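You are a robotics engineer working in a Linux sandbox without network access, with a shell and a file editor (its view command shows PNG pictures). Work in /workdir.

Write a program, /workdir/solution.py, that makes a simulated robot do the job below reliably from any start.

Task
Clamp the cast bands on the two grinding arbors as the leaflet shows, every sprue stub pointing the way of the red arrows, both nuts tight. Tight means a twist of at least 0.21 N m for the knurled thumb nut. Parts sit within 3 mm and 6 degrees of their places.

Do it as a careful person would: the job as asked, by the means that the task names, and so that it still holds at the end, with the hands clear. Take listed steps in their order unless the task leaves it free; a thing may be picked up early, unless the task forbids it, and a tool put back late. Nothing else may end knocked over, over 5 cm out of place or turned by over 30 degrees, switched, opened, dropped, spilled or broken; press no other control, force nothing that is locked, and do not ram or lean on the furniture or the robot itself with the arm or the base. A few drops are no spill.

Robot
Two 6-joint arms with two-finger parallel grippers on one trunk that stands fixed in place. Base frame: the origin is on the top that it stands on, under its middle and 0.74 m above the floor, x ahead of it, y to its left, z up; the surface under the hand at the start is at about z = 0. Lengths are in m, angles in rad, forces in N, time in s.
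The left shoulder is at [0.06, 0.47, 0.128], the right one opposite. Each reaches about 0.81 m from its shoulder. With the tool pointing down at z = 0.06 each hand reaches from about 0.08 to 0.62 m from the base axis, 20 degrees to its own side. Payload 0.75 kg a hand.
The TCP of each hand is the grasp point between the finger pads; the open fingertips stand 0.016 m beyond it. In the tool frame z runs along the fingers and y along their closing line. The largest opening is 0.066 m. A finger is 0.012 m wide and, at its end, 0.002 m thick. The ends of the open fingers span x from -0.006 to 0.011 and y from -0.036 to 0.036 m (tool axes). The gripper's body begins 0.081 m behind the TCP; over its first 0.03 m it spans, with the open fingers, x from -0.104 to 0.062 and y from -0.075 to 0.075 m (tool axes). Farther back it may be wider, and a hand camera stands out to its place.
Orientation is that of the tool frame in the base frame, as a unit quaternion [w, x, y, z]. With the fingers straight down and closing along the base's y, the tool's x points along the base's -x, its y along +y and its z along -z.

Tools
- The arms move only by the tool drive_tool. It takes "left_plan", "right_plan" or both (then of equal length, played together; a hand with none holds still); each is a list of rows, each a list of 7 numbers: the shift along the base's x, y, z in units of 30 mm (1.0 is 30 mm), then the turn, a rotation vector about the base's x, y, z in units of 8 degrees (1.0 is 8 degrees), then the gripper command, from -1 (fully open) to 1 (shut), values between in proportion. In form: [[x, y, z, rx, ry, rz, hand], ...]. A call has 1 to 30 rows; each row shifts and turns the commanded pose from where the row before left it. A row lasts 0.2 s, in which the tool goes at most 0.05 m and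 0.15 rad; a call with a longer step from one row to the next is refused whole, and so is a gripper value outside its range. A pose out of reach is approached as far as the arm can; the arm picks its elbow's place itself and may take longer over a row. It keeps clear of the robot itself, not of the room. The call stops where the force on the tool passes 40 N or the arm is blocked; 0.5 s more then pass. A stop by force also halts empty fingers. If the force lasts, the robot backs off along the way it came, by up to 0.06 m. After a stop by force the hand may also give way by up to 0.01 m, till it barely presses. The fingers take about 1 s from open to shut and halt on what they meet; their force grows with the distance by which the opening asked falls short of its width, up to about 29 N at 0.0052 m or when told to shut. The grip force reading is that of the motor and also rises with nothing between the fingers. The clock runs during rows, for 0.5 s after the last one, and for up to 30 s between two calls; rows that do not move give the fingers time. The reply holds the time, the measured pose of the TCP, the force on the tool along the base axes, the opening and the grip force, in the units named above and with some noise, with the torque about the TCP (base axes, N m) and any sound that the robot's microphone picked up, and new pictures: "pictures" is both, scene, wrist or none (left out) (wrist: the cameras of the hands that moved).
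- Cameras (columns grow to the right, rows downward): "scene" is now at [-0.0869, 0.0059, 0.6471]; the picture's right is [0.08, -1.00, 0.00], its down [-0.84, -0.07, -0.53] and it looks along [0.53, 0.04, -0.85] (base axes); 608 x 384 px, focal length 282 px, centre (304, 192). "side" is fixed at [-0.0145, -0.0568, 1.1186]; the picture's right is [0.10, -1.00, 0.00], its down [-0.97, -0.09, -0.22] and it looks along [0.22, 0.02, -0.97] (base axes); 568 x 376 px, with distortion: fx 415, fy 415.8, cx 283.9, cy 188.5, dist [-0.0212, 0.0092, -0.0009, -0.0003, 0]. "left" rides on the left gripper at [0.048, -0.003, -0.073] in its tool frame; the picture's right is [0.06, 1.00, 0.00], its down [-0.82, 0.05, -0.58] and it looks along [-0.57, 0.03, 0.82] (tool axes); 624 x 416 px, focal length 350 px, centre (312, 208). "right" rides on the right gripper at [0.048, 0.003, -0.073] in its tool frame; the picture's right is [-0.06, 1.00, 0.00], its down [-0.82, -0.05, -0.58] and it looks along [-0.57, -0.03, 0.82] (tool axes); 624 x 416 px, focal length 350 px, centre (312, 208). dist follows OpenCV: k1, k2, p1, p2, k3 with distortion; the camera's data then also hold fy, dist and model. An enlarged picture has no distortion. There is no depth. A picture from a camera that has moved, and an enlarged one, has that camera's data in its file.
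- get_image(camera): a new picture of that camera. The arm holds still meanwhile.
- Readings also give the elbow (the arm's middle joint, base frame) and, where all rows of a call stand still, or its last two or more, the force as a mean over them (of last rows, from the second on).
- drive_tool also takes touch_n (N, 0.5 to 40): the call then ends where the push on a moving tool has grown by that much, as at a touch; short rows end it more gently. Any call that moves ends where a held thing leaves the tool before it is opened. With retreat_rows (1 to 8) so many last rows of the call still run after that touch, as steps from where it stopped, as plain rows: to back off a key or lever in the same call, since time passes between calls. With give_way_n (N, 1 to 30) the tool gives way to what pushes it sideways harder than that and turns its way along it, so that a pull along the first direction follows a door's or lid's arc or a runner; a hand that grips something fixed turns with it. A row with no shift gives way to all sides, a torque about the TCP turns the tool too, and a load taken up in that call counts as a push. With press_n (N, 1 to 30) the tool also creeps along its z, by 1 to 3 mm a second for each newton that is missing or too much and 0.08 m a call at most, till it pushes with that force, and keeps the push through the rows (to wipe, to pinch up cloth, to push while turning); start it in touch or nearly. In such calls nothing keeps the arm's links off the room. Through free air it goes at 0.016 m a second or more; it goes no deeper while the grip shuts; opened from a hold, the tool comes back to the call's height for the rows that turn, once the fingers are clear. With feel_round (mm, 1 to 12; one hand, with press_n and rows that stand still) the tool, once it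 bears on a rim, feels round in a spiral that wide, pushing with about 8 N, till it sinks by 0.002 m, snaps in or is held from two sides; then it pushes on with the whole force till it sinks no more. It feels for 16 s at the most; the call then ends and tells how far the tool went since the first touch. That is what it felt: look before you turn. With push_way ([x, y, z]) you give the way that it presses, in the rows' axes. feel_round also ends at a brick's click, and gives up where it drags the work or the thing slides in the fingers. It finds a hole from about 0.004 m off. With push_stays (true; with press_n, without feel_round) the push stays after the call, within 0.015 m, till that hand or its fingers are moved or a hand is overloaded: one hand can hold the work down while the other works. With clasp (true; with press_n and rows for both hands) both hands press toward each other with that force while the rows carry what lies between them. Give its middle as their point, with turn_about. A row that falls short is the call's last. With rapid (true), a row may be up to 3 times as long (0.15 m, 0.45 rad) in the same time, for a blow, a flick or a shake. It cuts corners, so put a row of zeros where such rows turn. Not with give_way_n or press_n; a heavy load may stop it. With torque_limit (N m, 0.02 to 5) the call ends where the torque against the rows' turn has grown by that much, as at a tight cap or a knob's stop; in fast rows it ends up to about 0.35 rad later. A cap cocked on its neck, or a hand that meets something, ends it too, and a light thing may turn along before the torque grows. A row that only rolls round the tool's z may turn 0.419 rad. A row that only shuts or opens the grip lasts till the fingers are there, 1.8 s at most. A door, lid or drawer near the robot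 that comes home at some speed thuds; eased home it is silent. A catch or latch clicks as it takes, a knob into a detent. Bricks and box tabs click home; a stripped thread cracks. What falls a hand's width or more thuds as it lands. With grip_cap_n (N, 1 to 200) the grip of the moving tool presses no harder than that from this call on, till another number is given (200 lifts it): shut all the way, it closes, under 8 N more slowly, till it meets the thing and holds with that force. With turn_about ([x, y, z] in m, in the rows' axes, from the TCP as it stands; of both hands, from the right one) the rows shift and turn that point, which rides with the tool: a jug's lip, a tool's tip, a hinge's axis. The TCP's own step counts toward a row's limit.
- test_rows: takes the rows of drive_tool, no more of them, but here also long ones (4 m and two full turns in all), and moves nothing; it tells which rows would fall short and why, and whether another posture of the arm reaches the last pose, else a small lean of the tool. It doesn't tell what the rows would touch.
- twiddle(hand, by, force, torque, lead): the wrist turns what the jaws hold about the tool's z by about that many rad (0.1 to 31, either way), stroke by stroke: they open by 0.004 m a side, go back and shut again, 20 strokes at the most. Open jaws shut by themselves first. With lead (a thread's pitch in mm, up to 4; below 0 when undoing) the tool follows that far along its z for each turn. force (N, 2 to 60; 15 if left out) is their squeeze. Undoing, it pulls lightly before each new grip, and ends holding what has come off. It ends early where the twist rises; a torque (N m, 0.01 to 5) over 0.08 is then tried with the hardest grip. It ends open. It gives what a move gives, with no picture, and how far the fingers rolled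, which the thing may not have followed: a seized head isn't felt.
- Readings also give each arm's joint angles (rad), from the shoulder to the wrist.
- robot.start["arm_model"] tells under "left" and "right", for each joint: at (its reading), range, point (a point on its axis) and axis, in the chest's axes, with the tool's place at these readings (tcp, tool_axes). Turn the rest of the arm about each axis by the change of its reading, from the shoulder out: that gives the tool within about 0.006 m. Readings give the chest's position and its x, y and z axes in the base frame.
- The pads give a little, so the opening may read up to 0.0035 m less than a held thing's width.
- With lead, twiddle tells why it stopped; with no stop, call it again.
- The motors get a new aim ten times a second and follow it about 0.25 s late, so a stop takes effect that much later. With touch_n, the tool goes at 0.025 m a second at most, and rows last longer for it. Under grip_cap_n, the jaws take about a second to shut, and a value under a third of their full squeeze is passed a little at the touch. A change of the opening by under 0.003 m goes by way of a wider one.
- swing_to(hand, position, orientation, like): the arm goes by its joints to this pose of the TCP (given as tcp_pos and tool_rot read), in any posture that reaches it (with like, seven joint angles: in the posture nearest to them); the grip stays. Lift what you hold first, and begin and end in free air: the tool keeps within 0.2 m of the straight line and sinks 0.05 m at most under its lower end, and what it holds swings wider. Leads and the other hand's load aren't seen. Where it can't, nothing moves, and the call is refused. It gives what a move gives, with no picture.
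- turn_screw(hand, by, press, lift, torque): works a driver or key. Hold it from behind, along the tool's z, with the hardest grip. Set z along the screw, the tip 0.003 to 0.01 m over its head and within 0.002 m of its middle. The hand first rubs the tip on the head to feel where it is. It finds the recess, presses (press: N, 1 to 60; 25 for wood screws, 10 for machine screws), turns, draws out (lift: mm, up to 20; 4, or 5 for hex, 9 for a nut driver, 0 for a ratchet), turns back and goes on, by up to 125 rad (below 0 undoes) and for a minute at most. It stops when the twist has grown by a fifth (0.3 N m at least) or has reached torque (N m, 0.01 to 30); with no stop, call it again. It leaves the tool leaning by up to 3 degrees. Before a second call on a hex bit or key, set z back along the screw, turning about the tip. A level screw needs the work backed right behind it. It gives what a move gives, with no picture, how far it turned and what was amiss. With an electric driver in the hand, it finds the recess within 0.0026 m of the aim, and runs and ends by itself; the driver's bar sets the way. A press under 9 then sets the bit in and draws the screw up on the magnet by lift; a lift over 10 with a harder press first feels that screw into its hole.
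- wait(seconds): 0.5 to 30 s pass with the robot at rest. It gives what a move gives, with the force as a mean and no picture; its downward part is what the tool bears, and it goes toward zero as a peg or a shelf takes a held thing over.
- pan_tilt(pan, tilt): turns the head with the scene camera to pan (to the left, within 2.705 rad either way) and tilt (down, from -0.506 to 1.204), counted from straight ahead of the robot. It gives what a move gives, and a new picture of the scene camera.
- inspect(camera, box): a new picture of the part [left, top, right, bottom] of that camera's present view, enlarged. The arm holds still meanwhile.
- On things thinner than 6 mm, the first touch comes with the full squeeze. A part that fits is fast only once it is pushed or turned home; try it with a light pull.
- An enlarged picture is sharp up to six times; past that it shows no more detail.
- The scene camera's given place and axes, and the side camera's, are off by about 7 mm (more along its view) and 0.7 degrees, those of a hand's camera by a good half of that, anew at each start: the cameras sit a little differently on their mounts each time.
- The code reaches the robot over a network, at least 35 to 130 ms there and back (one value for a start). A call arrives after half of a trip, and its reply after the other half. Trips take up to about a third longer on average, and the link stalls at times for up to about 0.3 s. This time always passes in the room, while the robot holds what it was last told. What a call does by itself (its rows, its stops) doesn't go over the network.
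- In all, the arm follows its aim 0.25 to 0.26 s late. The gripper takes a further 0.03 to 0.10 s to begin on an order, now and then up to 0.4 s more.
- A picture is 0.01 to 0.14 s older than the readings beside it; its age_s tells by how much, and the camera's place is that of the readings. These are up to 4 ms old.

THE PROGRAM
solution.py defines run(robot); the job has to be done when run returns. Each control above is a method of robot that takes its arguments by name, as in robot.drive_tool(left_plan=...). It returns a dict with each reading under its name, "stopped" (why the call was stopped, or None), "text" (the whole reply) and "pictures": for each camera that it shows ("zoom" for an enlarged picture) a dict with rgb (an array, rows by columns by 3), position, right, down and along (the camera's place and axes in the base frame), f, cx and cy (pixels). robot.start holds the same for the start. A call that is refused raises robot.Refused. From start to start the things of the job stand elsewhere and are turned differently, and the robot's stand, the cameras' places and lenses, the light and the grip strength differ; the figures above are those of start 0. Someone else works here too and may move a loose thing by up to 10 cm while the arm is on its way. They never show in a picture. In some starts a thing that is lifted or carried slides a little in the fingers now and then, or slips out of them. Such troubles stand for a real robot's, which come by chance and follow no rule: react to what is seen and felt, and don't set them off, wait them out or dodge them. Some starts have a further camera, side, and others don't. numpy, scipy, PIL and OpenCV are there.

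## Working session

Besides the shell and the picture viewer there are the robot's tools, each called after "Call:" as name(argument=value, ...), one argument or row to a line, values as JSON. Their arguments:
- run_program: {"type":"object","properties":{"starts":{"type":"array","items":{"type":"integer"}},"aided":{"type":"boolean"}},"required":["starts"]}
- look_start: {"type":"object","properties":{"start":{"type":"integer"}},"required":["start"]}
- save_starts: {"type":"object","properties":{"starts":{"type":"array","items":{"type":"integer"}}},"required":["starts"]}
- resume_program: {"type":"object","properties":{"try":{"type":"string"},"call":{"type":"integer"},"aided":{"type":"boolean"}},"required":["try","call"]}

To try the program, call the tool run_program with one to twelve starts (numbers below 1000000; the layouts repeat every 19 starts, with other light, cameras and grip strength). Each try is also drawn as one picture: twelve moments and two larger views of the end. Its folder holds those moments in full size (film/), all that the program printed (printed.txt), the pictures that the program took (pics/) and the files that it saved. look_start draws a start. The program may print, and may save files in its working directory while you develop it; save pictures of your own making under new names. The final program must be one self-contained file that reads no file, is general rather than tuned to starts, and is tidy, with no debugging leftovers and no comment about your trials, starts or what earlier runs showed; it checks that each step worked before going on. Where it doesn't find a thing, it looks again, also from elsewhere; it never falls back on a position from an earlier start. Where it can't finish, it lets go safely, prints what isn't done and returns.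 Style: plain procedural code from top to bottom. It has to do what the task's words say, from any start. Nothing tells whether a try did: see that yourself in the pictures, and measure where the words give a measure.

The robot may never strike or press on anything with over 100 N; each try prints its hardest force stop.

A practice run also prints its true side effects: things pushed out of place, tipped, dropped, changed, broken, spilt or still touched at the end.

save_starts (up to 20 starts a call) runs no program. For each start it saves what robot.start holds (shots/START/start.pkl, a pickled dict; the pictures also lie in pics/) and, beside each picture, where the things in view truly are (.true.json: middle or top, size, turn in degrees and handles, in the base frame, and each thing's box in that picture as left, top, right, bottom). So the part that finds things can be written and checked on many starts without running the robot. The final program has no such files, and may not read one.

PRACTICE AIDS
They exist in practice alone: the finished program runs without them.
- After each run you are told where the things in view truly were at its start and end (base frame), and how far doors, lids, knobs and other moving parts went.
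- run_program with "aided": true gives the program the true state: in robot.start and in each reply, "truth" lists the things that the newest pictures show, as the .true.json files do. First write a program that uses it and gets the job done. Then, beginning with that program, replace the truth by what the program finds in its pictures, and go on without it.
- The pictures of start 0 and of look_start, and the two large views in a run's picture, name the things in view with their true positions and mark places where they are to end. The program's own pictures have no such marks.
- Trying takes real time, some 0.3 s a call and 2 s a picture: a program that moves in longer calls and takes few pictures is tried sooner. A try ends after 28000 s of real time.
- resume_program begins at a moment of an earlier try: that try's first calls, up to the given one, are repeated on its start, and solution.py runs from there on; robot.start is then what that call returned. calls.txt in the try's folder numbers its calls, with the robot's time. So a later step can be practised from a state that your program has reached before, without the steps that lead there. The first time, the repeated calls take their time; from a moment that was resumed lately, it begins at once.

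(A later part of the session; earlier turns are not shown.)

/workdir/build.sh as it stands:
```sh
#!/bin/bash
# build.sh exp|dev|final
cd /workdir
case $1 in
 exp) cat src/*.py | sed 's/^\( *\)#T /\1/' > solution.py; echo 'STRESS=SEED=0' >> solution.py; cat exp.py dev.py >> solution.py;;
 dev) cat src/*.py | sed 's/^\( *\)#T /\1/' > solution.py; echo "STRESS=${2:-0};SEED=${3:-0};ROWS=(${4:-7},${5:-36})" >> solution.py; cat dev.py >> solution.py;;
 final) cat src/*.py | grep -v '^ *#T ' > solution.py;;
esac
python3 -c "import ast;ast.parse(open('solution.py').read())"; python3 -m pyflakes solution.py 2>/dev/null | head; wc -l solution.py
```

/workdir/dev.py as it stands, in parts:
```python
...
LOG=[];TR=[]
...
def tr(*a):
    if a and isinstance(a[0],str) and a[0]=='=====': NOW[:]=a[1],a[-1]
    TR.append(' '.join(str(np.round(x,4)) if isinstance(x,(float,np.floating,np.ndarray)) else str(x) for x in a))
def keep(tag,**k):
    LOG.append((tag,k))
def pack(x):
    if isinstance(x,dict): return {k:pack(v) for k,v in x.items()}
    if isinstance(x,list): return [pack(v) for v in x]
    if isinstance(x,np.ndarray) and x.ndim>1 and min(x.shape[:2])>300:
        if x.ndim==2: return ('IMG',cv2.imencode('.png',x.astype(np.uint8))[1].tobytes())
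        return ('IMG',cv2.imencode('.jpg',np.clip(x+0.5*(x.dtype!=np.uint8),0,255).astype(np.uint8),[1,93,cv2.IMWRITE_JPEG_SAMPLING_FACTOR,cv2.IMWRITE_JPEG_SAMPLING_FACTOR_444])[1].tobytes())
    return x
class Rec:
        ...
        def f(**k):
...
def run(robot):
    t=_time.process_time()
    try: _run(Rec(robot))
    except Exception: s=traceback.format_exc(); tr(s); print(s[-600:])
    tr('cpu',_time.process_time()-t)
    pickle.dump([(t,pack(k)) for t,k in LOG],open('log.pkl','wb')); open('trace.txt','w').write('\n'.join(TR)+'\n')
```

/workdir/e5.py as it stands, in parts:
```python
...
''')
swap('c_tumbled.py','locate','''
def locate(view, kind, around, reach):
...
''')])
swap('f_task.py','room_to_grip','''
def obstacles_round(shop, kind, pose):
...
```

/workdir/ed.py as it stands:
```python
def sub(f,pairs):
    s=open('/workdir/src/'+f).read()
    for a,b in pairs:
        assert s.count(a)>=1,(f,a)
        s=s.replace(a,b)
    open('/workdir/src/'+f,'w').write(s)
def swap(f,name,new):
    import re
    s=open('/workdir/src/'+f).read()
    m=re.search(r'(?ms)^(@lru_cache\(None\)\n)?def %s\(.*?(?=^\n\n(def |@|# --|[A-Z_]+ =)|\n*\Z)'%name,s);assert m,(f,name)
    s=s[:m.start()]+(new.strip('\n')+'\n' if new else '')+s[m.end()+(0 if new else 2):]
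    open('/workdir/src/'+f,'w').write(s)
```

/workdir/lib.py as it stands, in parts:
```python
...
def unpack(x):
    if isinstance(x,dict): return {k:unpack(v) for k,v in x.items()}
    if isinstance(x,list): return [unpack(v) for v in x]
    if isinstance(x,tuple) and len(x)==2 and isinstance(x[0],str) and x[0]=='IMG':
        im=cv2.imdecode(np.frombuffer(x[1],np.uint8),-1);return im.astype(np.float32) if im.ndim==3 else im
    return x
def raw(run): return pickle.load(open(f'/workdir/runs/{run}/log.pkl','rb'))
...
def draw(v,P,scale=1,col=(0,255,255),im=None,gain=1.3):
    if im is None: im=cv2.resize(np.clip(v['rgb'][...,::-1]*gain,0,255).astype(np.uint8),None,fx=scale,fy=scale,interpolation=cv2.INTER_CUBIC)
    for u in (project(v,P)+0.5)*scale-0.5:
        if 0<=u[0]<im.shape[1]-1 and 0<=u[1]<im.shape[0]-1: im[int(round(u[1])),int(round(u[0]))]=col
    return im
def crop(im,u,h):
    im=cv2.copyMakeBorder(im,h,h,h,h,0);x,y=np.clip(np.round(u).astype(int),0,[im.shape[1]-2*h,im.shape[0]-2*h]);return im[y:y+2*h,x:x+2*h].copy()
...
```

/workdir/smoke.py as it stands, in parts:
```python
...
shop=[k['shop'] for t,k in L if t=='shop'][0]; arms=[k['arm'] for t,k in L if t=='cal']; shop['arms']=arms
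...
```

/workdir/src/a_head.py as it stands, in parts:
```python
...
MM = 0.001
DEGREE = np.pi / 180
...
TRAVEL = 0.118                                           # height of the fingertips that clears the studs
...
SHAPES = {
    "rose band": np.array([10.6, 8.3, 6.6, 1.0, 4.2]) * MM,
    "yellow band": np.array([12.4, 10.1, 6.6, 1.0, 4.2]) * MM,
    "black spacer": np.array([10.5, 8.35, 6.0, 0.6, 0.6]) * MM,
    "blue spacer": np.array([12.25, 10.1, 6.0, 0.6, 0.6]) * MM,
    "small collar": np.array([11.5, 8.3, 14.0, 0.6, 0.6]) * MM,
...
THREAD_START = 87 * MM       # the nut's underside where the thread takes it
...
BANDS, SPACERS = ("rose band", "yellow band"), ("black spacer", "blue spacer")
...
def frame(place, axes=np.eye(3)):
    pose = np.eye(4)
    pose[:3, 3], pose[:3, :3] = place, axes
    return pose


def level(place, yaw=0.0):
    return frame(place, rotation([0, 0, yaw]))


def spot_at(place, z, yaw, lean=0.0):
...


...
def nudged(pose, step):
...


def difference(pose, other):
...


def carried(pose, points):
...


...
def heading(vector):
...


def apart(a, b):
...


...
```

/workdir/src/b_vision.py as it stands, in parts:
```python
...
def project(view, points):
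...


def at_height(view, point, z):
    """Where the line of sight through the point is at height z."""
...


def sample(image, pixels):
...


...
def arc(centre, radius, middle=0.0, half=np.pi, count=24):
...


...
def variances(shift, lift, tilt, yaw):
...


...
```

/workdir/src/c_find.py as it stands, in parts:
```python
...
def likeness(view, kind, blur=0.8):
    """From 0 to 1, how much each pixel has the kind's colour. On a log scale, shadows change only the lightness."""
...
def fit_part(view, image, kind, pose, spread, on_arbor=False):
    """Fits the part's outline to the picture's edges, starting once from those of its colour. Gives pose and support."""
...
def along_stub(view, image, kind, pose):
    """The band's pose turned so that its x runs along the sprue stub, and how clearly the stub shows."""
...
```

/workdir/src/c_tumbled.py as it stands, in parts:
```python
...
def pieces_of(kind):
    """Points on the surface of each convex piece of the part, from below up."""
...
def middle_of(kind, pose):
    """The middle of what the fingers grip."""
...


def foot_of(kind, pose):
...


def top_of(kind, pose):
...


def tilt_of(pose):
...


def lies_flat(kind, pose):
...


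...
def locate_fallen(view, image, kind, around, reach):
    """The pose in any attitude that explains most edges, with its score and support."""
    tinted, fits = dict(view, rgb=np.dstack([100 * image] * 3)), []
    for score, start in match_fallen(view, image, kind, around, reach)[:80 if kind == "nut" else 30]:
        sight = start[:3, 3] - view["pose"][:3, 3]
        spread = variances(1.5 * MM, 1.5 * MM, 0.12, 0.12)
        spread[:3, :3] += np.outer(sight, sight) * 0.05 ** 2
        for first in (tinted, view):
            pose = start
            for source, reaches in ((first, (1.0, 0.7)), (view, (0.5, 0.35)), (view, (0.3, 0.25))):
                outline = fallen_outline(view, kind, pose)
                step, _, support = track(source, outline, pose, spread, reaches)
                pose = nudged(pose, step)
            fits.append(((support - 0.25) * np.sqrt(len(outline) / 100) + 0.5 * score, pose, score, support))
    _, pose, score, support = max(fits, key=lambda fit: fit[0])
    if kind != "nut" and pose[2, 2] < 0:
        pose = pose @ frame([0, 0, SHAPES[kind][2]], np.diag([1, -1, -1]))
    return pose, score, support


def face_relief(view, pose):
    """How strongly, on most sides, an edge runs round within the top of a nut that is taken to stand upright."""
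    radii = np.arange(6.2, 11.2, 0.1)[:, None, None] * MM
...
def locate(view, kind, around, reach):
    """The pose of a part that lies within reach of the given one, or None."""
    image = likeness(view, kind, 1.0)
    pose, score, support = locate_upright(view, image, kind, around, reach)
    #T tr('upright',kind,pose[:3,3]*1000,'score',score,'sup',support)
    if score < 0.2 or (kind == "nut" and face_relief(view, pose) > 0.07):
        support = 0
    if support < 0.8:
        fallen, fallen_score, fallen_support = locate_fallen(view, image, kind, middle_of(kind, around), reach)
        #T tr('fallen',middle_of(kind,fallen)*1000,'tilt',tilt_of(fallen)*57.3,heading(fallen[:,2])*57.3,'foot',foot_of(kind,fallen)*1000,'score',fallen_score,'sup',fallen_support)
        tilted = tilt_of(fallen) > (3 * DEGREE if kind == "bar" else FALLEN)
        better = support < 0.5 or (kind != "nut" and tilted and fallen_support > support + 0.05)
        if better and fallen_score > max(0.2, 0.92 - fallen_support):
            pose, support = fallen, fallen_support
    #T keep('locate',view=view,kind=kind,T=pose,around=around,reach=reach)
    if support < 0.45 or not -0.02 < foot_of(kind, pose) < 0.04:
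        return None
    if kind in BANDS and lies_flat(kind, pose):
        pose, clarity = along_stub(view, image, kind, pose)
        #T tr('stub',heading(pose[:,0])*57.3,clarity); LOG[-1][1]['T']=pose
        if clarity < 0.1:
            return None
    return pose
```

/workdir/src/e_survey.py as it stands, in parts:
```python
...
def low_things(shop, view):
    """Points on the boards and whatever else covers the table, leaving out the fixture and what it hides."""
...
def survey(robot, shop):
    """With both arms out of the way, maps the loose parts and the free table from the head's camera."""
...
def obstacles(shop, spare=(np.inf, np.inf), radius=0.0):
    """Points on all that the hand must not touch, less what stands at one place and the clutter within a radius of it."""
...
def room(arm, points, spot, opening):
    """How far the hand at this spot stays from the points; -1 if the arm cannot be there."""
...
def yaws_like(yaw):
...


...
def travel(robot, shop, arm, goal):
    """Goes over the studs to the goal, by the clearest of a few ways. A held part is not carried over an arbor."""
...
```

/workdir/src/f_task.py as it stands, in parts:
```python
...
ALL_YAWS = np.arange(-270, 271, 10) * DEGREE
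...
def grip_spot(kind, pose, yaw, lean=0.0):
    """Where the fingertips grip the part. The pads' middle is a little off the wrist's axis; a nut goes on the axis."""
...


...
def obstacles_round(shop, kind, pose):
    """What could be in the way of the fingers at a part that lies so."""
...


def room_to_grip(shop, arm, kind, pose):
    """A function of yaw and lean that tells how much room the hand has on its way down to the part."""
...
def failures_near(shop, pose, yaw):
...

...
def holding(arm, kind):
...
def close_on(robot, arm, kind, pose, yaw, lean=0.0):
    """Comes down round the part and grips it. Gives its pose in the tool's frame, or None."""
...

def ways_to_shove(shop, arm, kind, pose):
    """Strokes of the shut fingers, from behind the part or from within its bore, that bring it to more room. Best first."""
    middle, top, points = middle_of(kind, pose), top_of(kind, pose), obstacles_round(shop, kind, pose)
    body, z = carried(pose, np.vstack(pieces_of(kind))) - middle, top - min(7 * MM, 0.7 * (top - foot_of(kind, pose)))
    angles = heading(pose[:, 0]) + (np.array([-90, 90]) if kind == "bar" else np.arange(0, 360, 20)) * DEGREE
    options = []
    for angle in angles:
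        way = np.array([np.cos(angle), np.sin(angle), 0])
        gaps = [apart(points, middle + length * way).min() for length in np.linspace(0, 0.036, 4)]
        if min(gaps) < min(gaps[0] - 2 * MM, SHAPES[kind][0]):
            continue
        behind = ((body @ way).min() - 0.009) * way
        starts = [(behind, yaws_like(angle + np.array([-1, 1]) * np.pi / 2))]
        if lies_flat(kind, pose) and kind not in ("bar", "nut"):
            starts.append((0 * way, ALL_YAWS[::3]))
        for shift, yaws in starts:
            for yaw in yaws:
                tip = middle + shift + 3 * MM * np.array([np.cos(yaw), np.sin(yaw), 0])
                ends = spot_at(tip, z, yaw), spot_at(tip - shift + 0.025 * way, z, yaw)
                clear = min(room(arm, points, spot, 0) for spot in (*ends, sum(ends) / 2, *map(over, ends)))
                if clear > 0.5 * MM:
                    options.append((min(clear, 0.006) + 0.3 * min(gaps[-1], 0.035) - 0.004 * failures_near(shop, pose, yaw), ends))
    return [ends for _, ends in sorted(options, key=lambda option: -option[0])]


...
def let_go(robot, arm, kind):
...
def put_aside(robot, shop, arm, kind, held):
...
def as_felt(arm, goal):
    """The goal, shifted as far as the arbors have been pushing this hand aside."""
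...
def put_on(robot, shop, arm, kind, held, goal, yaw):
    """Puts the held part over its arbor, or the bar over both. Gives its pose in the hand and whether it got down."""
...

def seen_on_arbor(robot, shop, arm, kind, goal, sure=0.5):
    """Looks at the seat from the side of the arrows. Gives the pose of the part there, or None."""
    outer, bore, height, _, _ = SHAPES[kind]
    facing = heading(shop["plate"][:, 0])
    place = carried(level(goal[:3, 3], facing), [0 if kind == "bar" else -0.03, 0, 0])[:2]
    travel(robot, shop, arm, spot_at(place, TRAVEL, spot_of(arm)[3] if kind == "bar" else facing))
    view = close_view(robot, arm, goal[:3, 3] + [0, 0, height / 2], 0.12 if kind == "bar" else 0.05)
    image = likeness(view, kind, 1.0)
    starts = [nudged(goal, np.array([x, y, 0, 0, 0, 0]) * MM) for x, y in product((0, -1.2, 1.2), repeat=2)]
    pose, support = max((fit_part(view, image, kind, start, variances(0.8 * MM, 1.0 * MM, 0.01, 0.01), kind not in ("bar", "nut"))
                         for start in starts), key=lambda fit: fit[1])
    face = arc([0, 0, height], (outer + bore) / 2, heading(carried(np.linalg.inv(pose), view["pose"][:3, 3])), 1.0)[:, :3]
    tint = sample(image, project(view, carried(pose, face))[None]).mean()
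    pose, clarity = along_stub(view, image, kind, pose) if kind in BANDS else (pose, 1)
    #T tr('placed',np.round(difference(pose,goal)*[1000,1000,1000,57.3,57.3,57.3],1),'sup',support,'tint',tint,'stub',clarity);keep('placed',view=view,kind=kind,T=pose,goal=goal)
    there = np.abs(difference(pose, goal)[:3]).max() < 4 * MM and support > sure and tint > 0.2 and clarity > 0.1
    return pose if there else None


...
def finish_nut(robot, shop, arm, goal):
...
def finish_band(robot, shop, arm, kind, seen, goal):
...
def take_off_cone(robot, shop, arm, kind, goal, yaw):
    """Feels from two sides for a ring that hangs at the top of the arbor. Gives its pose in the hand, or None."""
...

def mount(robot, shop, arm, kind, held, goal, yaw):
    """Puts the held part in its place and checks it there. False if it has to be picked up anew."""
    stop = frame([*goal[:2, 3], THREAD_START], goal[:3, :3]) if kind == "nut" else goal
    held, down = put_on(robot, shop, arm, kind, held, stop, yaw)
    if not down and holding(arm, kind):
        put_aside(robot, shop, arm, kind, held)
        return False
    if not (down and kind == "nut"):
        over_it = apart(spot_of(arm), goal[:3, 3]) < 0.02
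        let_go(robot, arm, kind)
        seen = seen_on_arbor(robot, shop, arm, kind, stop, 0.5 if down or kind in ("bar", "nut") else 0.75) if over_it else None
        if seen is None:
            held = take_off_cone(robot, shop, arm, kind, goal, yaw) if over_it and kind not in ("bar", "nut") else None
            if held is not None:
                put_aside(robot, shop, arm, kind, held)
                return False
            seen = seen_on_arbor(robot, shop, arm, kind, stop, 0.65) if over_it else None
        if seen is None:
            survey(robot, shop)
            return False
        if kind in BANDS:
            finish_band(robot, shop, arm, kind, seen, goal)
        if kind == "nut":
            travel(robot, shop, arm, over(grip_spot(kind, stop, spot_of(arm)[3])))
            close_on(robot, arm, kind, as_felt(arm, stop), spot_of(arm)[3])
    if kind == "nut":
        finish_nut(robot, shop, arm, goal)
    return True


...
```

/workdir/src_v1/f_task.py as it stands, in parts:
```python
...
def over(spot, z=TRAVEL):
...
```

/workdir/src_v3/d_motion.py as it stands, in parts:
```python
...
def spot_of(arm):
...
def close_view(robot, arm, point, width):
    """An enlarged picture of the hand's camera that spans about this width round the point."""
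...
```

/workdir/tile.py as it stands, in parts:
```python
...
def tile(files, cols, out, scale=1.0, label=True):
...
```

```bash
cd /workdir && rm -f v/*.png && cat > m2.py <<'E'
from lib import *
import sys,time
ims=[]
for run,kind,P in (('020_start16','nut',[225,-78,0]),('020_start26','nut',[319,-39.4,0]),('020_start8','blue spacer',[282,60,0]),('020_start25','yellow band',None)):
    L=raw(run)
    k=unpack([k for t,k in L if t=='shop'][-1]);shop=k['shop'];v=k['view']
    arms={k['arm']['hand']:unpack(k['arm']) for t,k in L if t=='cal0'}
    pose=level(np.array(P)*MM) if P else [k['T'] for t,k in L if t=='locate' and apart(k['T'][:3,3],[.197,-.051])<0.012 and tilt_of(k['T'])>0.5][0]
    shop['arms']=list(arms.values());shop['parts']=[p for p in shop['parts'] if apart(p['pose'][:3,3],pose[:3,3])>0.02]
    shop['clutter']=low_things(shop,v)
    o=obstacles(shop);im=draw(v,o[o[:,2]<0.013],3,col=(0,0,255))
    for h,arm in arms.items():
        c=room_to_grip(shop,arm,kind,pose)
        print(run,h,' '.join('%d'%(c(y)*1000) if c(y)>-1 else '-' for y in ALL_YAWS))
        t=time.time();W=ways_to_shove(shop,arm,kind,pose);print(len(W),time.time()-t,[np.round(np.r_[w[0][:4],w[1][:2]]*[1000,1000,1000,57.3,1000,1000]) for w in W[:3]])
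        if W: im=draw(v,np.linspace(W[0][0][:3],W[0][1][:3],60),3,im=im,col=(0,255,255))
    ims.append(crop(im,project(v,shop['plate'][:3,3])*3,300))
tile(ims,2,'v/a.png')
E
python3 m2.py; cat p1.py | head -30
```

```text
020_start16 left - - - - - - - - - - - - - - - - - - - - - - - - - - - - - - - - - - - - - - - - - - - - - - - - - - - - - - -
0 0.06816530227661133 []
020_start16 right - - - - - - - - - - - - - - - - - 0 0 0 0 0 0 0 0 0 0 0 0 0 0 0 0 0 0 0 0 0 0 0 1 2 6 6 7 7 7 6 5 1 0 - - - -
6 0.08814072608947754 [array([ 218.,  -57.,    9.,  190.,  226., -103.]), array([218., -99.,   9., 170., 226., -53.]), array([211., -96.,   9., 150., 235., -55.])]
020_start26 left - - - - - - - - - - - - - - - - - - - - - - - - - - - - - - - - - - - - - - - - - - - - - - - - - - - - - - -
0 0.048394203186035156 []
020_start26 right - - - - - - - - - - - - - - - - 0 0 0 0 0 0 0 0 0 0 0 0 0 0 0 0 0 0 0 0 0 0 0 0 0 0 0 0 4 6 4 1 0 0 - - - - -
2 0.05917644500732422 [array([312., -61.,   9., 170., 320., -14.]), array([312., -18.,   9., 190., 320., -65.])]
020_start8 left - - - - 0 0 0 0 1 0 0 0 0 0 0 0 0 0 0 0 0 0 0 0 0 0 0 0 0 0 0 0 0 0 0 0 0 0 - - - - - - - - - - - - - - - - -
2 0.10505056381225586 [array([ 283.,   81.,    2., -190.,  275.,   36.]), array([ 279.,   60.,    2., -180.,  275.,   35.])]
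020_start8 right - - - - - - - - - - - - - - - - - - - - - - - - - - - - - - - - - - - - - - - - - - - - - - - - - - - - - - -
0 0.07318472862243652 []
020_start25 left - - - 0 0 0 0 0 0 0 0 0 0 0 0 0 0 0 0 0 0 0 0 0 0 0 0 0 0 0 0 0 0 0 0 0 0 - - - - - - - - - - - - - - - - - -
0 0.05405783653259277 []
020_start25 right - - - - - - - - - - - - - - - - - - 0 0 0 0 0 0 0 0 0 0 0 0 0 0 0 0 0 0 0 0 0 0 0 0 0 0 0 0 0 0 0 0 0 0 - - -
0 0.05161619186401367 []
from lib import *
import sys
def check(view,kind,goal):
    outer,bore,height,_,_=SHAPES[kind]
    image=likeness(view,kind,1.0)
    pose,support=max((fit_part(view,image,kind,nudged(goal,np.array([x,y,0,0,0,0])*MM),variances(0.8*MM,1.0*MM,0.01,0.01),kind not in("bar","nut")) for x,y in product((0,-1.2,1.2),repeat=2)),key=lambda f:f[1])
    face=arc([0,0,height],(outer+bore)/2,heading(carried(np.linalg.inv(pose),view['pose'][:3,3])),1.0)[:,:3]
    return np.r_[difference(pose,goal)[:3]*1000,support,sample(image,project(view,carried(pose,face))[None]).mean()]
R={}
nxt={'rose band':['black spacer','small collar'],'yellow band':['blue spacer','large collar'],'black spacer':['rose band'],'blue spacer':['yellow band']}
for run in sys.argv[1:]:
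    for t,k in load(run):
        if t=='placed':
            g=k['goal'].copy();kind=k['kind']
            if kind=='nut': g[2,3]=0.0795;R.setdefault('NEG nut+4',[]).append(check(k['view'],kind,nudged(g,np.r_[0,0,-.004,0,0,0])))
            R.setdefault(kind,[]).append(check(k['view'],kind,g))
            for n in nxt.get(kind,[]): R.setdefault('NEG '+n,[]).append(check(k['view'],n,nudged(g,np.r_[0,0,SHAPES[kind][2],0,0,0])))
for n,v in sorted(R.items()): print('%-18s'%n,len(v),np.round(np.min(v,0),2),np.round(np.max(v,0),2))
```

View /workdir/v/a.png

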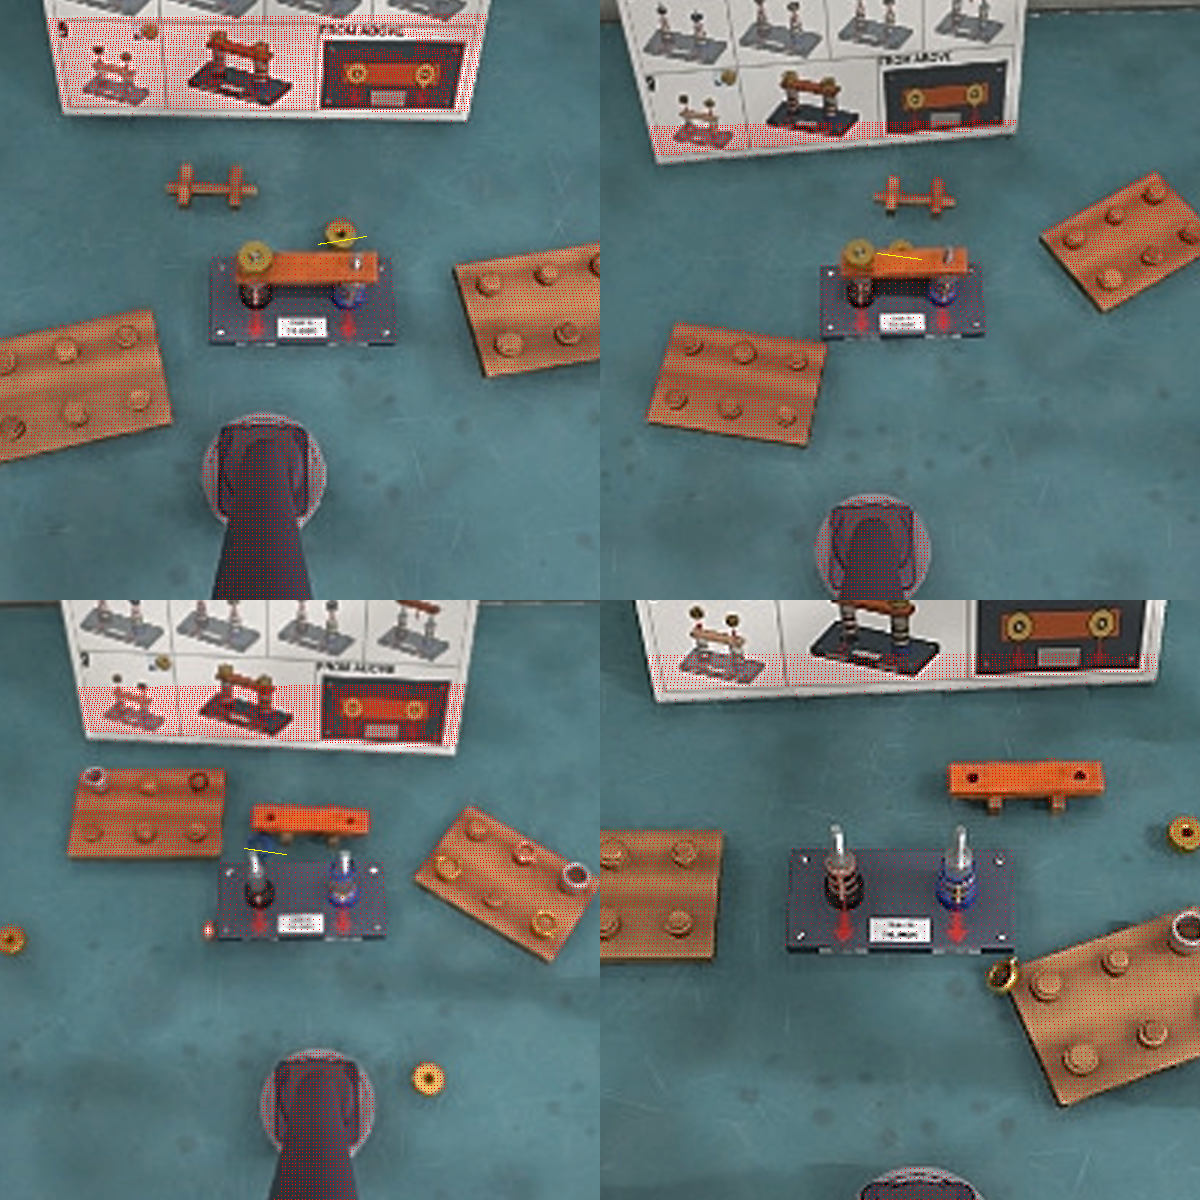

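```bash
cd /workdir && cat >> m2.py <<'E'
print(middle_of(kind,pose)*1000,top_of(kind,pose),foot_of(kind,pose),tilt_of(pose)*57.3,heading(pose[:,2])*57.3)
p=obstacles_round(shop,kind,pose);m=middle_of(kind,pose)
print(np.round(p[(apart(p,m)<0.04)&(p[:,2]>0.0125)]*1000)); print(np.round(np.array(shop['posts'])*1000))
for a in np.arange(0,360,40)*DEGREE:
    way=np.array([np.cos(a),np.sin(a),0]);print(round(a*57.3),np.round([apart(p,m+l*way).min()*1000 for l in np.linspace(0,0.036,4)]))
E
python3 m2.py | tail -40; python3 p1.py 019_start1 019_start14 019_start15 019_start17 019_start4 020_start21 020_start16
```

```text
2 0.1051032543182373 [array([ 283.,   81.,    2., -190.,  275.,   36.]), array([ 279.,   60.,    2., -180.,  275.,   35.])]
020_start8 right - - - - - - - - - - - - - - - - - - - - - - - - - - - - - - - - - - - - - - - - - - - - - - - - - - - - - - -
0 0.07413101196289062 []
020_start25 left - - - 0 0 0 0 0 0 0 0 0 0 0 0 0 0 0 0 0 0 0 0 0 0 0 0 0 0 0 0 0 0 0 0 0 0 - - - - - - - - - - - - - - - - - -
0 0.04974818229675293 []
020_start25 right - - - - - - - - - - - - - - - - - - 0 0 0 0 0 0 0 0 0 0 0 0 0 0 0 0 0 0 0 0 0 0 0 0 0 0 0 0 0 0 0 0 0 0 - - -
0 0.05000019073486328 []
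[197.3799 -51.1703   7.2187] 0.01863633117784758 -0.004198873550858624 53.29686498793419 -126.94691259873237
[[196. -86.  21.]
 [196. -79.  21.]
 [192. -73.  21.]
 [186. -71.  21.]
 [179. -73.  21.]
 [175. -79.  21.]
 [196. -86.  21.]
 [196. -79.  21.]
 [192. -73.  21.]
 [186. -71.  21.]
 [179. -73.  21.]
 [175. -79.  21.]]
[[ 239.  295.   22.]
 [ 300.  242.   21.]
 [ 301.  188.   22.]
 [ 239.  242.   21.]
 [ 241.  187.   21.]
 [ 241.  182.   19.]
 [ 129. -102.   21.]
 [ 148. -154.   21.]
 [ 186.  -82.   22.]
 [ 205. -134.   21.]
 [ 168. -206.   21.]]
0 [21. 12.  3.  3.]
40 [21. 15.  6.  3.]
80 [21. 22. 20. 18.]
120 [21. 25. 31. 40.]
160 [21. 16. 17. 24.]
200 [21. 10.  1.  3.]
240 [21. 10.  0.  1.]
280 [21.  9.  1.  1.]
320 [21. 10.  7. 13.]
NEG black spacer   24 [-2.78 -1.24 -2.57  0.67  0.02] [ 1.34  0.65 -0.27  0.84  0.42]
NEG blue spacer    21 [-2.14 -0.61 -2.92  0.68  0.  ] [ 0.89  0.8  -1.    0.9   0.  ]
NEG large collar   21 [-2.02 -1.9  -1.3   0.37  0.22] [2.   1.8  1.32 0.71 0.71]
NEG nut+4          14 [-0.73 -0.76  0.13  0.34  0.62] [1.56 0.44 3.71 0.9  0.92]
NEG rose band      14 [-2.36 -1.17 -1.57  0.48  0.  ] [2.13 1.21 0.62 0.94 0.06]
NEG small collar   24 [-2.9  -1.87 -0.76  0.37  0.01] [2.26 1.73 1.07 0.65 0.69]
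NEG yellow band    14 [-2.25 -0.2  -2.02  0.51  0.  ] [-0.23  1.09 -0.    0.92  0.  ]
bar                7 [-1.79 -0.72 -1.67  0.78  0.83] [ 1.43  0.97 -0.55  0.89  0.91]
black spacer       14 [-1.56 -1.04 -0.12  0.84  0.24] [0.23 0.81 1.6  0.97 0.89]
blue spacer        14 [-1.01 -0.26  0.14  0.9   0.77] [0.13 0.88 1.7  1.   0.93]
large collar       7 [-1.88 -0.5   1.77  0.89  0.72] [-1.37  0.7   2.86  0.98  0.95]
nut                14 [-0.97 -1.24 -1.06  0.34  0.62] [1.84 0.42 0.96 0.92 0.92]
rose band          24 [-1.94 -1.19  0.5   0.84  0.64] [0.23 0.85 2.14 0.97 0.94]
small collar       7 [-1.79 -1.12  1.28  0.9   0.58] [-0.71  0.39  2.5   0.98  0.97]
yellow band        21 [-1.03 -0.67  0.16  0.9   0.85] [1.03 0.95 1.77 1.   0.95]
```

```bash
cd /workdir && cat > e6.py <<'E'
from ed import *
swap('f_task.py','ways_to_shove','''
def ways_to_shove(shop, arm, kind, pose):
    """Strokes of the shut fingers, from behind the part or from within its bore, that bring it to more room. Best first."""
    middle, top, points = middle_of(kind, pose), top_of(kind, pose), obstacles_round(shop, kind, pose)
    body, options = carried(pose, np.vstack(pieces_of(kind))) - middle, []
    for angle in heading(pose[:, 0]) + (np.array([-90, 90]) if kind == "bar" else np.arange(0, 360, 20)) * DEGREE:
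        way = np.array([np.cos(angle), np.sin(angle), 0])
        gaps = [apart(points, middle + length * way).min() for length in np.linspace(0, 0.036, 4)]
        if min(gaps) < min(gaps[0] - 2 * MM, SHAPES[kind][0]):
            continue
        starts = [((body @ way).min() - 0.009, yaw) for yaw in yaws_like(angle + np.array([-1, 1]) * np.pi / 2)]
        if lies_flat(kind, pose) and kind not in ("bar", "nut"):
            starts += [(0, yaw) for yaw in ALL_YAWS[::3]]
        for (back, yaw), depth in product(starts, (min(7 * MM, 0.7 * np.ptp(body[:, 2])), 3 * MM)):
            tip = middle + 3 * MM * np.array([np.cos(yaw), np.sin(yaw), 0])
            ends = [spot_at(tip + length * way, top - depth, yaw) for length in (back, 0.025)]
            clear = min(room(arm, points, spot, 0) for spot in (*ends, sum(ends) / 2, *map(over, ends)))
            if clear > 0.5 * MM:
                merit = min(clear, 0.006) + depth + 0.3 * min(gaps[-1], 0.035) - 0.004 * failures_near(shop, pose, yaw)
                options.append((merit, ends))
    return [ends for _, ends in sorted(options, key=lambda option: -option[0])]
''')
sub('c_tumbled.py',[('''        pose = pose @ frame([0, 0, SHAPES[kind][2]], np.diag([1, -1, -1]))
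    return pose, score, support
''','''        pose = pose @ frame([0, 0, SHAPES[kind][2]], np.diag([1, -1, -1]))
    sunk, middle = -1.5 * MM - foot_of(kind, pose), middle_of(kind, pose)
    if 0 < sunk < 0.015:
        pose[:3, 3] += at_height(view, middle, middle[2] + sunk) - middle
    return pose, score, support
''')])
sub('c_tumbled.py',[('not -0.02 < foot_of(kind, pose) < 0.04','not -0.01 < foot_of(kind, pose) < 0.04')])
E
python3 e6.py && sed -i 's/^    shop\[.arms.\]=list/    if not P: pose[2,3]+=0.0027\n&/' m2.py && python3 m2.py | sed -n 13,17p
cat > p2.py <<'E'
from lib import *
import sys
def check(view,kind,goal,below):
    outer,bore,height,_,_=SHAPES[kind]
    image=likeness(view,kind,1.0)
    pose,support=max((fit_part(view,image,kind,nudged(goal,np.array([x,y,0,0,0,0])*MM),variances(0.8*MM,1.0*MM,0.01,0.01),kind not in("bar","nut")) for x,y in product((0,-1.2,1.2),repeat=2)),key=lambda f:f[1])
    face=arc([0,0,height],(outer+bore)/2,heading(carried(np.linalg.inv(pose),view['pose'][:3,3])),1.0)[:,:3]
    u=project(view,carried(pose,face))[None]
    return np.r_[difference(pose,goal)[2]*1000,support,sample(image,u).mean(),sample(likeness(view,below,1.0),u).mean()]
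R={}
nxt={'rose band':['black spacer','small collar'],'yellow band':['blue spacer','large collar']}
bel={'black spacer':'rose band','small collar':'rose band','blue spacer':'yellow band','large collar':'yellow band'}
for run in sys.argv[1:]:
    for t,k in raw(run):
        if t=='placed':
            k=unpack(k);g=k['goal'].copy();kind=k['kind']
            if abs(k['T'][2,3]-g[2,3])>0.004: continue
            if kind in bel: R.setdefault(kind,[]).append(check(k['view'],kind,g,bel[kind]))
            for n in nxt.get(kind,[]): R.setdefault('NEG '+n,[]).append(check(k['view'],n,nudged(g,np.r_[0,0,SHAPES[kind][2],0,0,0]),kind))
for n,v in sorted(R.items()):
    v=np.array(v);print('%-18s'%n,len(v),np.round(np.min(v,0),2),np.round(np.max(v,0),2),np.round(np.sort(v[:,2]-v[:,3])[[0,1,-2,-1]],2))
E
python3 p2.py 019_start1 019_start14 019_start15 019_start17 019_start4 020_start21 020_start16 020_start26 020_start25 016_start12 016_start18
```

```text
020_start25 left - - - 0 0 0 0 0 0 0 0 0 0 0 0 0 0 0 0 0 0 0 0 0 0 0 0 0 0 0 0 0 0 0 0 0 0 - - - - - - - - - - - - - - - - - -
2 0.062455177307128906 [array([218., -57.,  14.,  65., 176., -38.]), array([218., -57.,  18.,  65., 176., -38.])]
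020_start25 right - - - - - - - - - - - - - - - - - - 0 0 0 0 0 0 0 0 0 0 0 0 0 0 0 0 0 0 0 0 0 0 0 0 0 0 0 0 0 0 0 0 0 0 - - -
10 0.06467151641845703 [array([215., -64.,  14.,  45., 182., -31.]), array([204., -72.,  14., 205., 184., -30.]), array([209., -69.,  14.,  25., 189., -27.])]
[197.3799 -51.1703   9.9187] 0.021336331177847577 -0.0014988735508586239 53.29686498793419 -126.94691259873237
NEG black spacer   36 [-2.57  0.6   0.02  0.17] [0.06 0.84 0.53 0.93] [-0.9  -0.9   0.25  0.35]
NEG blue spacer    32 [-2.93  0.6   0.    0.06] [-1.    0.9   0.    0.95] [-0.95 -0.95 -0.75 -0.06]
NEG large collar   32 [-1.3   0.37  0.11  0.05] [1.32 0.71 0.71 0.3 ] [-0.19  0.03  0.63  0.64]
NEG small collar   36 [-0.76  0.35  0.01  0.05] [1.07 0.65 0.69 0.78] [-0.77 -0.26  0.5   0.58]
black spacer       22 [-0.12  0.84  0.24  0.  ] [1.6  0.98 0.89 0.07] [0.24 0.28 0.79 0.82]
blue spacer        22 [0.07 0.9  0.77 0.  ] [1.7  1.   0.93 0.  ] [0.77 0.8  0.92 0.93]
large collar       10 [1.51 0.89 0.72 0.01] [2.86 0.98 0.95 0.01] [0.72 0.75 0.93 0.94]
small collar       10 [1.28 0.9  0.51 0.  ] [3.06 0.98 0.97 0.05] [0.49 0.57 0.73 0.92]
```

```bash
cd /workdir && ls -la runs/020_start19 runs/020_start20 runs/020_start23; du -sh runs; df -h /workdir | tail -1; cat > e7.py <<'E'
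from ed import *
swap('f_task.py','seen_on_arbor','''
def seen_on_arbor(robot, shop, arm, kind, goal, wary=False):
    """Looks at the seat from the side of the arrows. Gives the pose of the part there, or None."""
    outer, bore, height, _, _ = SHAPES[kind]
    facing, ring = heading(shop["plate"][:, 0]), kind not in ("bar", "nut")
    place = carried(level(goal[:3, 3], facing), [0 if kind == "bar" else -0.03, 0, 0])[:2]
    travel(robot, shop, arm, spot_at(place, TRAVEL, spot_of(arm)[3] if kind == "bar" else facing))
    view = close_view(robot, arm, goal[:3, 3] + [0, 0, height / 2], 0.12 if kind == "bar" else 0.05)
    image, spread = likeness(view, kind, 1.0), variances(0.8 * MM, 1.0 * MM, 0.01, 0.01)
    starts = [nudged(goal, np.array([x, y, 0, 0, 0, 0]) * MM) for x, y in product((0, -1.2, 1.2), repeat=2)]
    pose, support = max((fit_part(view, image, kind, start, spread, ring) for start in starts), key=lambda fit: fit[1])
    face = arc([0, 0, height], (outer + bore) / 2, heading(carried(np.linalg.inv(pose), view["pose"][:3, 3])), 1.0)
    pixels = project(view, carried(pose, face[:, :3]))[None]
    tint = sample(image, pixels).mean()
    pose, clarity = along_stub(view, image, kind, pose) if kind in BANDS else (pose, 1)
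    #T tr('placed',np.round(difference(pose,goal)*[1000,1000,1000,57.3,57.3,57.3],1),'sup',support,'tint',tint,'stub',clarity);keep('placed',view=view,kind=kind,T=pose,goal=goal)
    band_on_top = kind in SPACERS and max(sample(likeness(view, band, 1.0), pixels).mean() for band in BANDS) > 0.12
    if wary and ring and (support < 0.75 or band_on_top):
        return None
    there = np.abs(difference(pose, goal)[:3]).max() < 4 * MM and support > 0.5 and tint > 0.2 and clarity > 0.1
    return pose if there else None
''')
swap('f_task.py','mount','''
def mount(robot, shop, arm, kind, held, goal, yaw):
    """Puts the held part in its place and checks it there. False if it has to be picked up anew."""
    stop = frame([*goal[:2, 3], THREAD_START], goal[:3, :3]) if kind == "nut" else goal
    held, down = put_on(robot, shop, arm, kind, held, stop, yaw)
    seen = stop if down and kind == "nut" else None
    if seen is None and (down or not holding(arm, kind)):
        over_it = apart(spot_of(arm), goal[:3, 3]) < 0.02
        let_go(robot, arm, kind)
        seen = seen_on_arbor(robot, shop, arm, kind, stop, wary=not down) if over_it else None
        if seen is None and over_it and kind not in ("bar", "nut"):
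            held = take_off_cone(robot, shop, arm, kind, goal, yaw)
            seen = seen_on_arbor(robot, shop, arm, kind, stop, wary=not down) if held is None else None
        if seen is not None and kind == "nut":
            travel(robot, shop, arm, over(grip_spot(kind, stop, spot_of(arm)[3])))
            close_on(robot, arm, kind, as_felt(arm, stop), spot_of(arm)[3])
    if seen is None and holding(arm, kind):
        put_aside(robot, shop, arm, kind, held)
    elif seen is None:
        survey(robot, shop)
    elif kind == "nut":
        finish_nut(robot, shop, arm, goal)
    elif kind in BANDS:
        finish_band(robot, shop, arm, kind, seen, goal)
    return seen is not None
''')
E
python3 e7.py && ./build.sh dev 0.25 2 && cat smoke.py | head -20
```

```text
runs/020_start19:
total 144
drwxr-xr-x  4 agent agent  4096 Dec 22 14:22 .
drwxr-xr-x 51 agent agent  4096 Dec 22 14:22 ..
drwxr-xr-x  2 agent agent 24576 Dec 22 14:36 .link
drwxr-xr-x  2 agent agent 12288 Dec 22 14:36 pics
-rw-r--r--  1 agent agent   106 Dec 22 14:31 printed.txt
-rw-r--r--  1 agent agent 91012 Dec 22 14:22 solution.py

runs/020_start20:
total 152
drwxr-xr-x  4 agent agent  4096 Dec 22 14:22 .
drwxr-xr-x 51 agent agent  4096 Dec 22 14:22 ..
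drwxr-xr-x  2 agent agent 32768 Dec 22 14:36 .link
drwxr-xr-x  2 agent agent 12288 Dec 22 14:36 pics
-rw-r--r--  1 agent agent   165 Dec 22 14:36 printed.txt
-rw-r--r--  1 agent agent 91012 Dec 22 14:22 solution.py

runs/020_start23:
total 152
drwxr-xr-x  4 agent agent  4096 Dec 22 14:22 .
drwxr-xr-x 51 agent agent  4096 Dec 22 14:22 ..
drwxr-xr-x  2 agent agent 32768 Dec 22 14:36 .link
drwxr-xr-x  2 agent agent 12288 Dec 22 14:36 pics
-rw-r--r--  1 agent agent    69 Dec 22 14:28 printed.txt
-rw-r--r--  1 agent agent 91012 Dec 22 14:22 solution.py
1.5G	runs
/dev/vda        252G  3.1G   79G   4% /
1833 solution.py
from lib import *
import time
L=load('012_start0')
shop=[k['shop'] for t,k in L if t=='shop'][0]; arms=[k['arm'] for t,k in L if t=='cal']; shop['arms']=arms
class R:
    def test_rows(s,**k): print(np.round(list(k.values())[0],2)[[0,3,4,5]]); return dict(text='every row is in reach')
for a in arms: a['aim']=aim_for(a,np.array([0.2,0.2*a['side'],.118,0]));a['joints']=a['aim']-a['droop'];print(spot_of(a))
for p in shop['parts']:
    a=arms[int(p['pose'][1,3]<0)];k=p['kind']
    if k not in('bar','nut','rose band') or a is arms[1] : continue
    t=time.time();y=plan_grip(R(),shop,a,k,p['pose'],shop['plate']@level([0,0.042*(k!='bar'),0.04],np.pi/2 if k=='bar' else np.pi),k in BANDS or k=='bar');print(k,y,time.time()-t)
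```

```bash
cd /workdir && python3 - <<'E'
s=open('dev.py').read()
s=s.replace("    LOG.append((tag,k))","    LOG.append((tag,pack(k)))").replace("pickle.dump([(t,pack(k)) for t,k in LOG],","pickle.dump(LOG,")
s=s.replace("    if isinstance(x,np.ndarray) and x.ndim>1","    if isinstance(x,np.ndarray) and x.ndim==2 and x.shape[1]==3 and len(x)>1000: return x.astype(np.float32)\n    if isinstance(x,np.ndarray) and x.ndim>1")
open('dev.py','w').write(s)
E
rm -rf runs/020_start19 runs/020_start20 runs/020_start23; ./build.sh dev 0.25 2
```

```text
1834 solution.py
```

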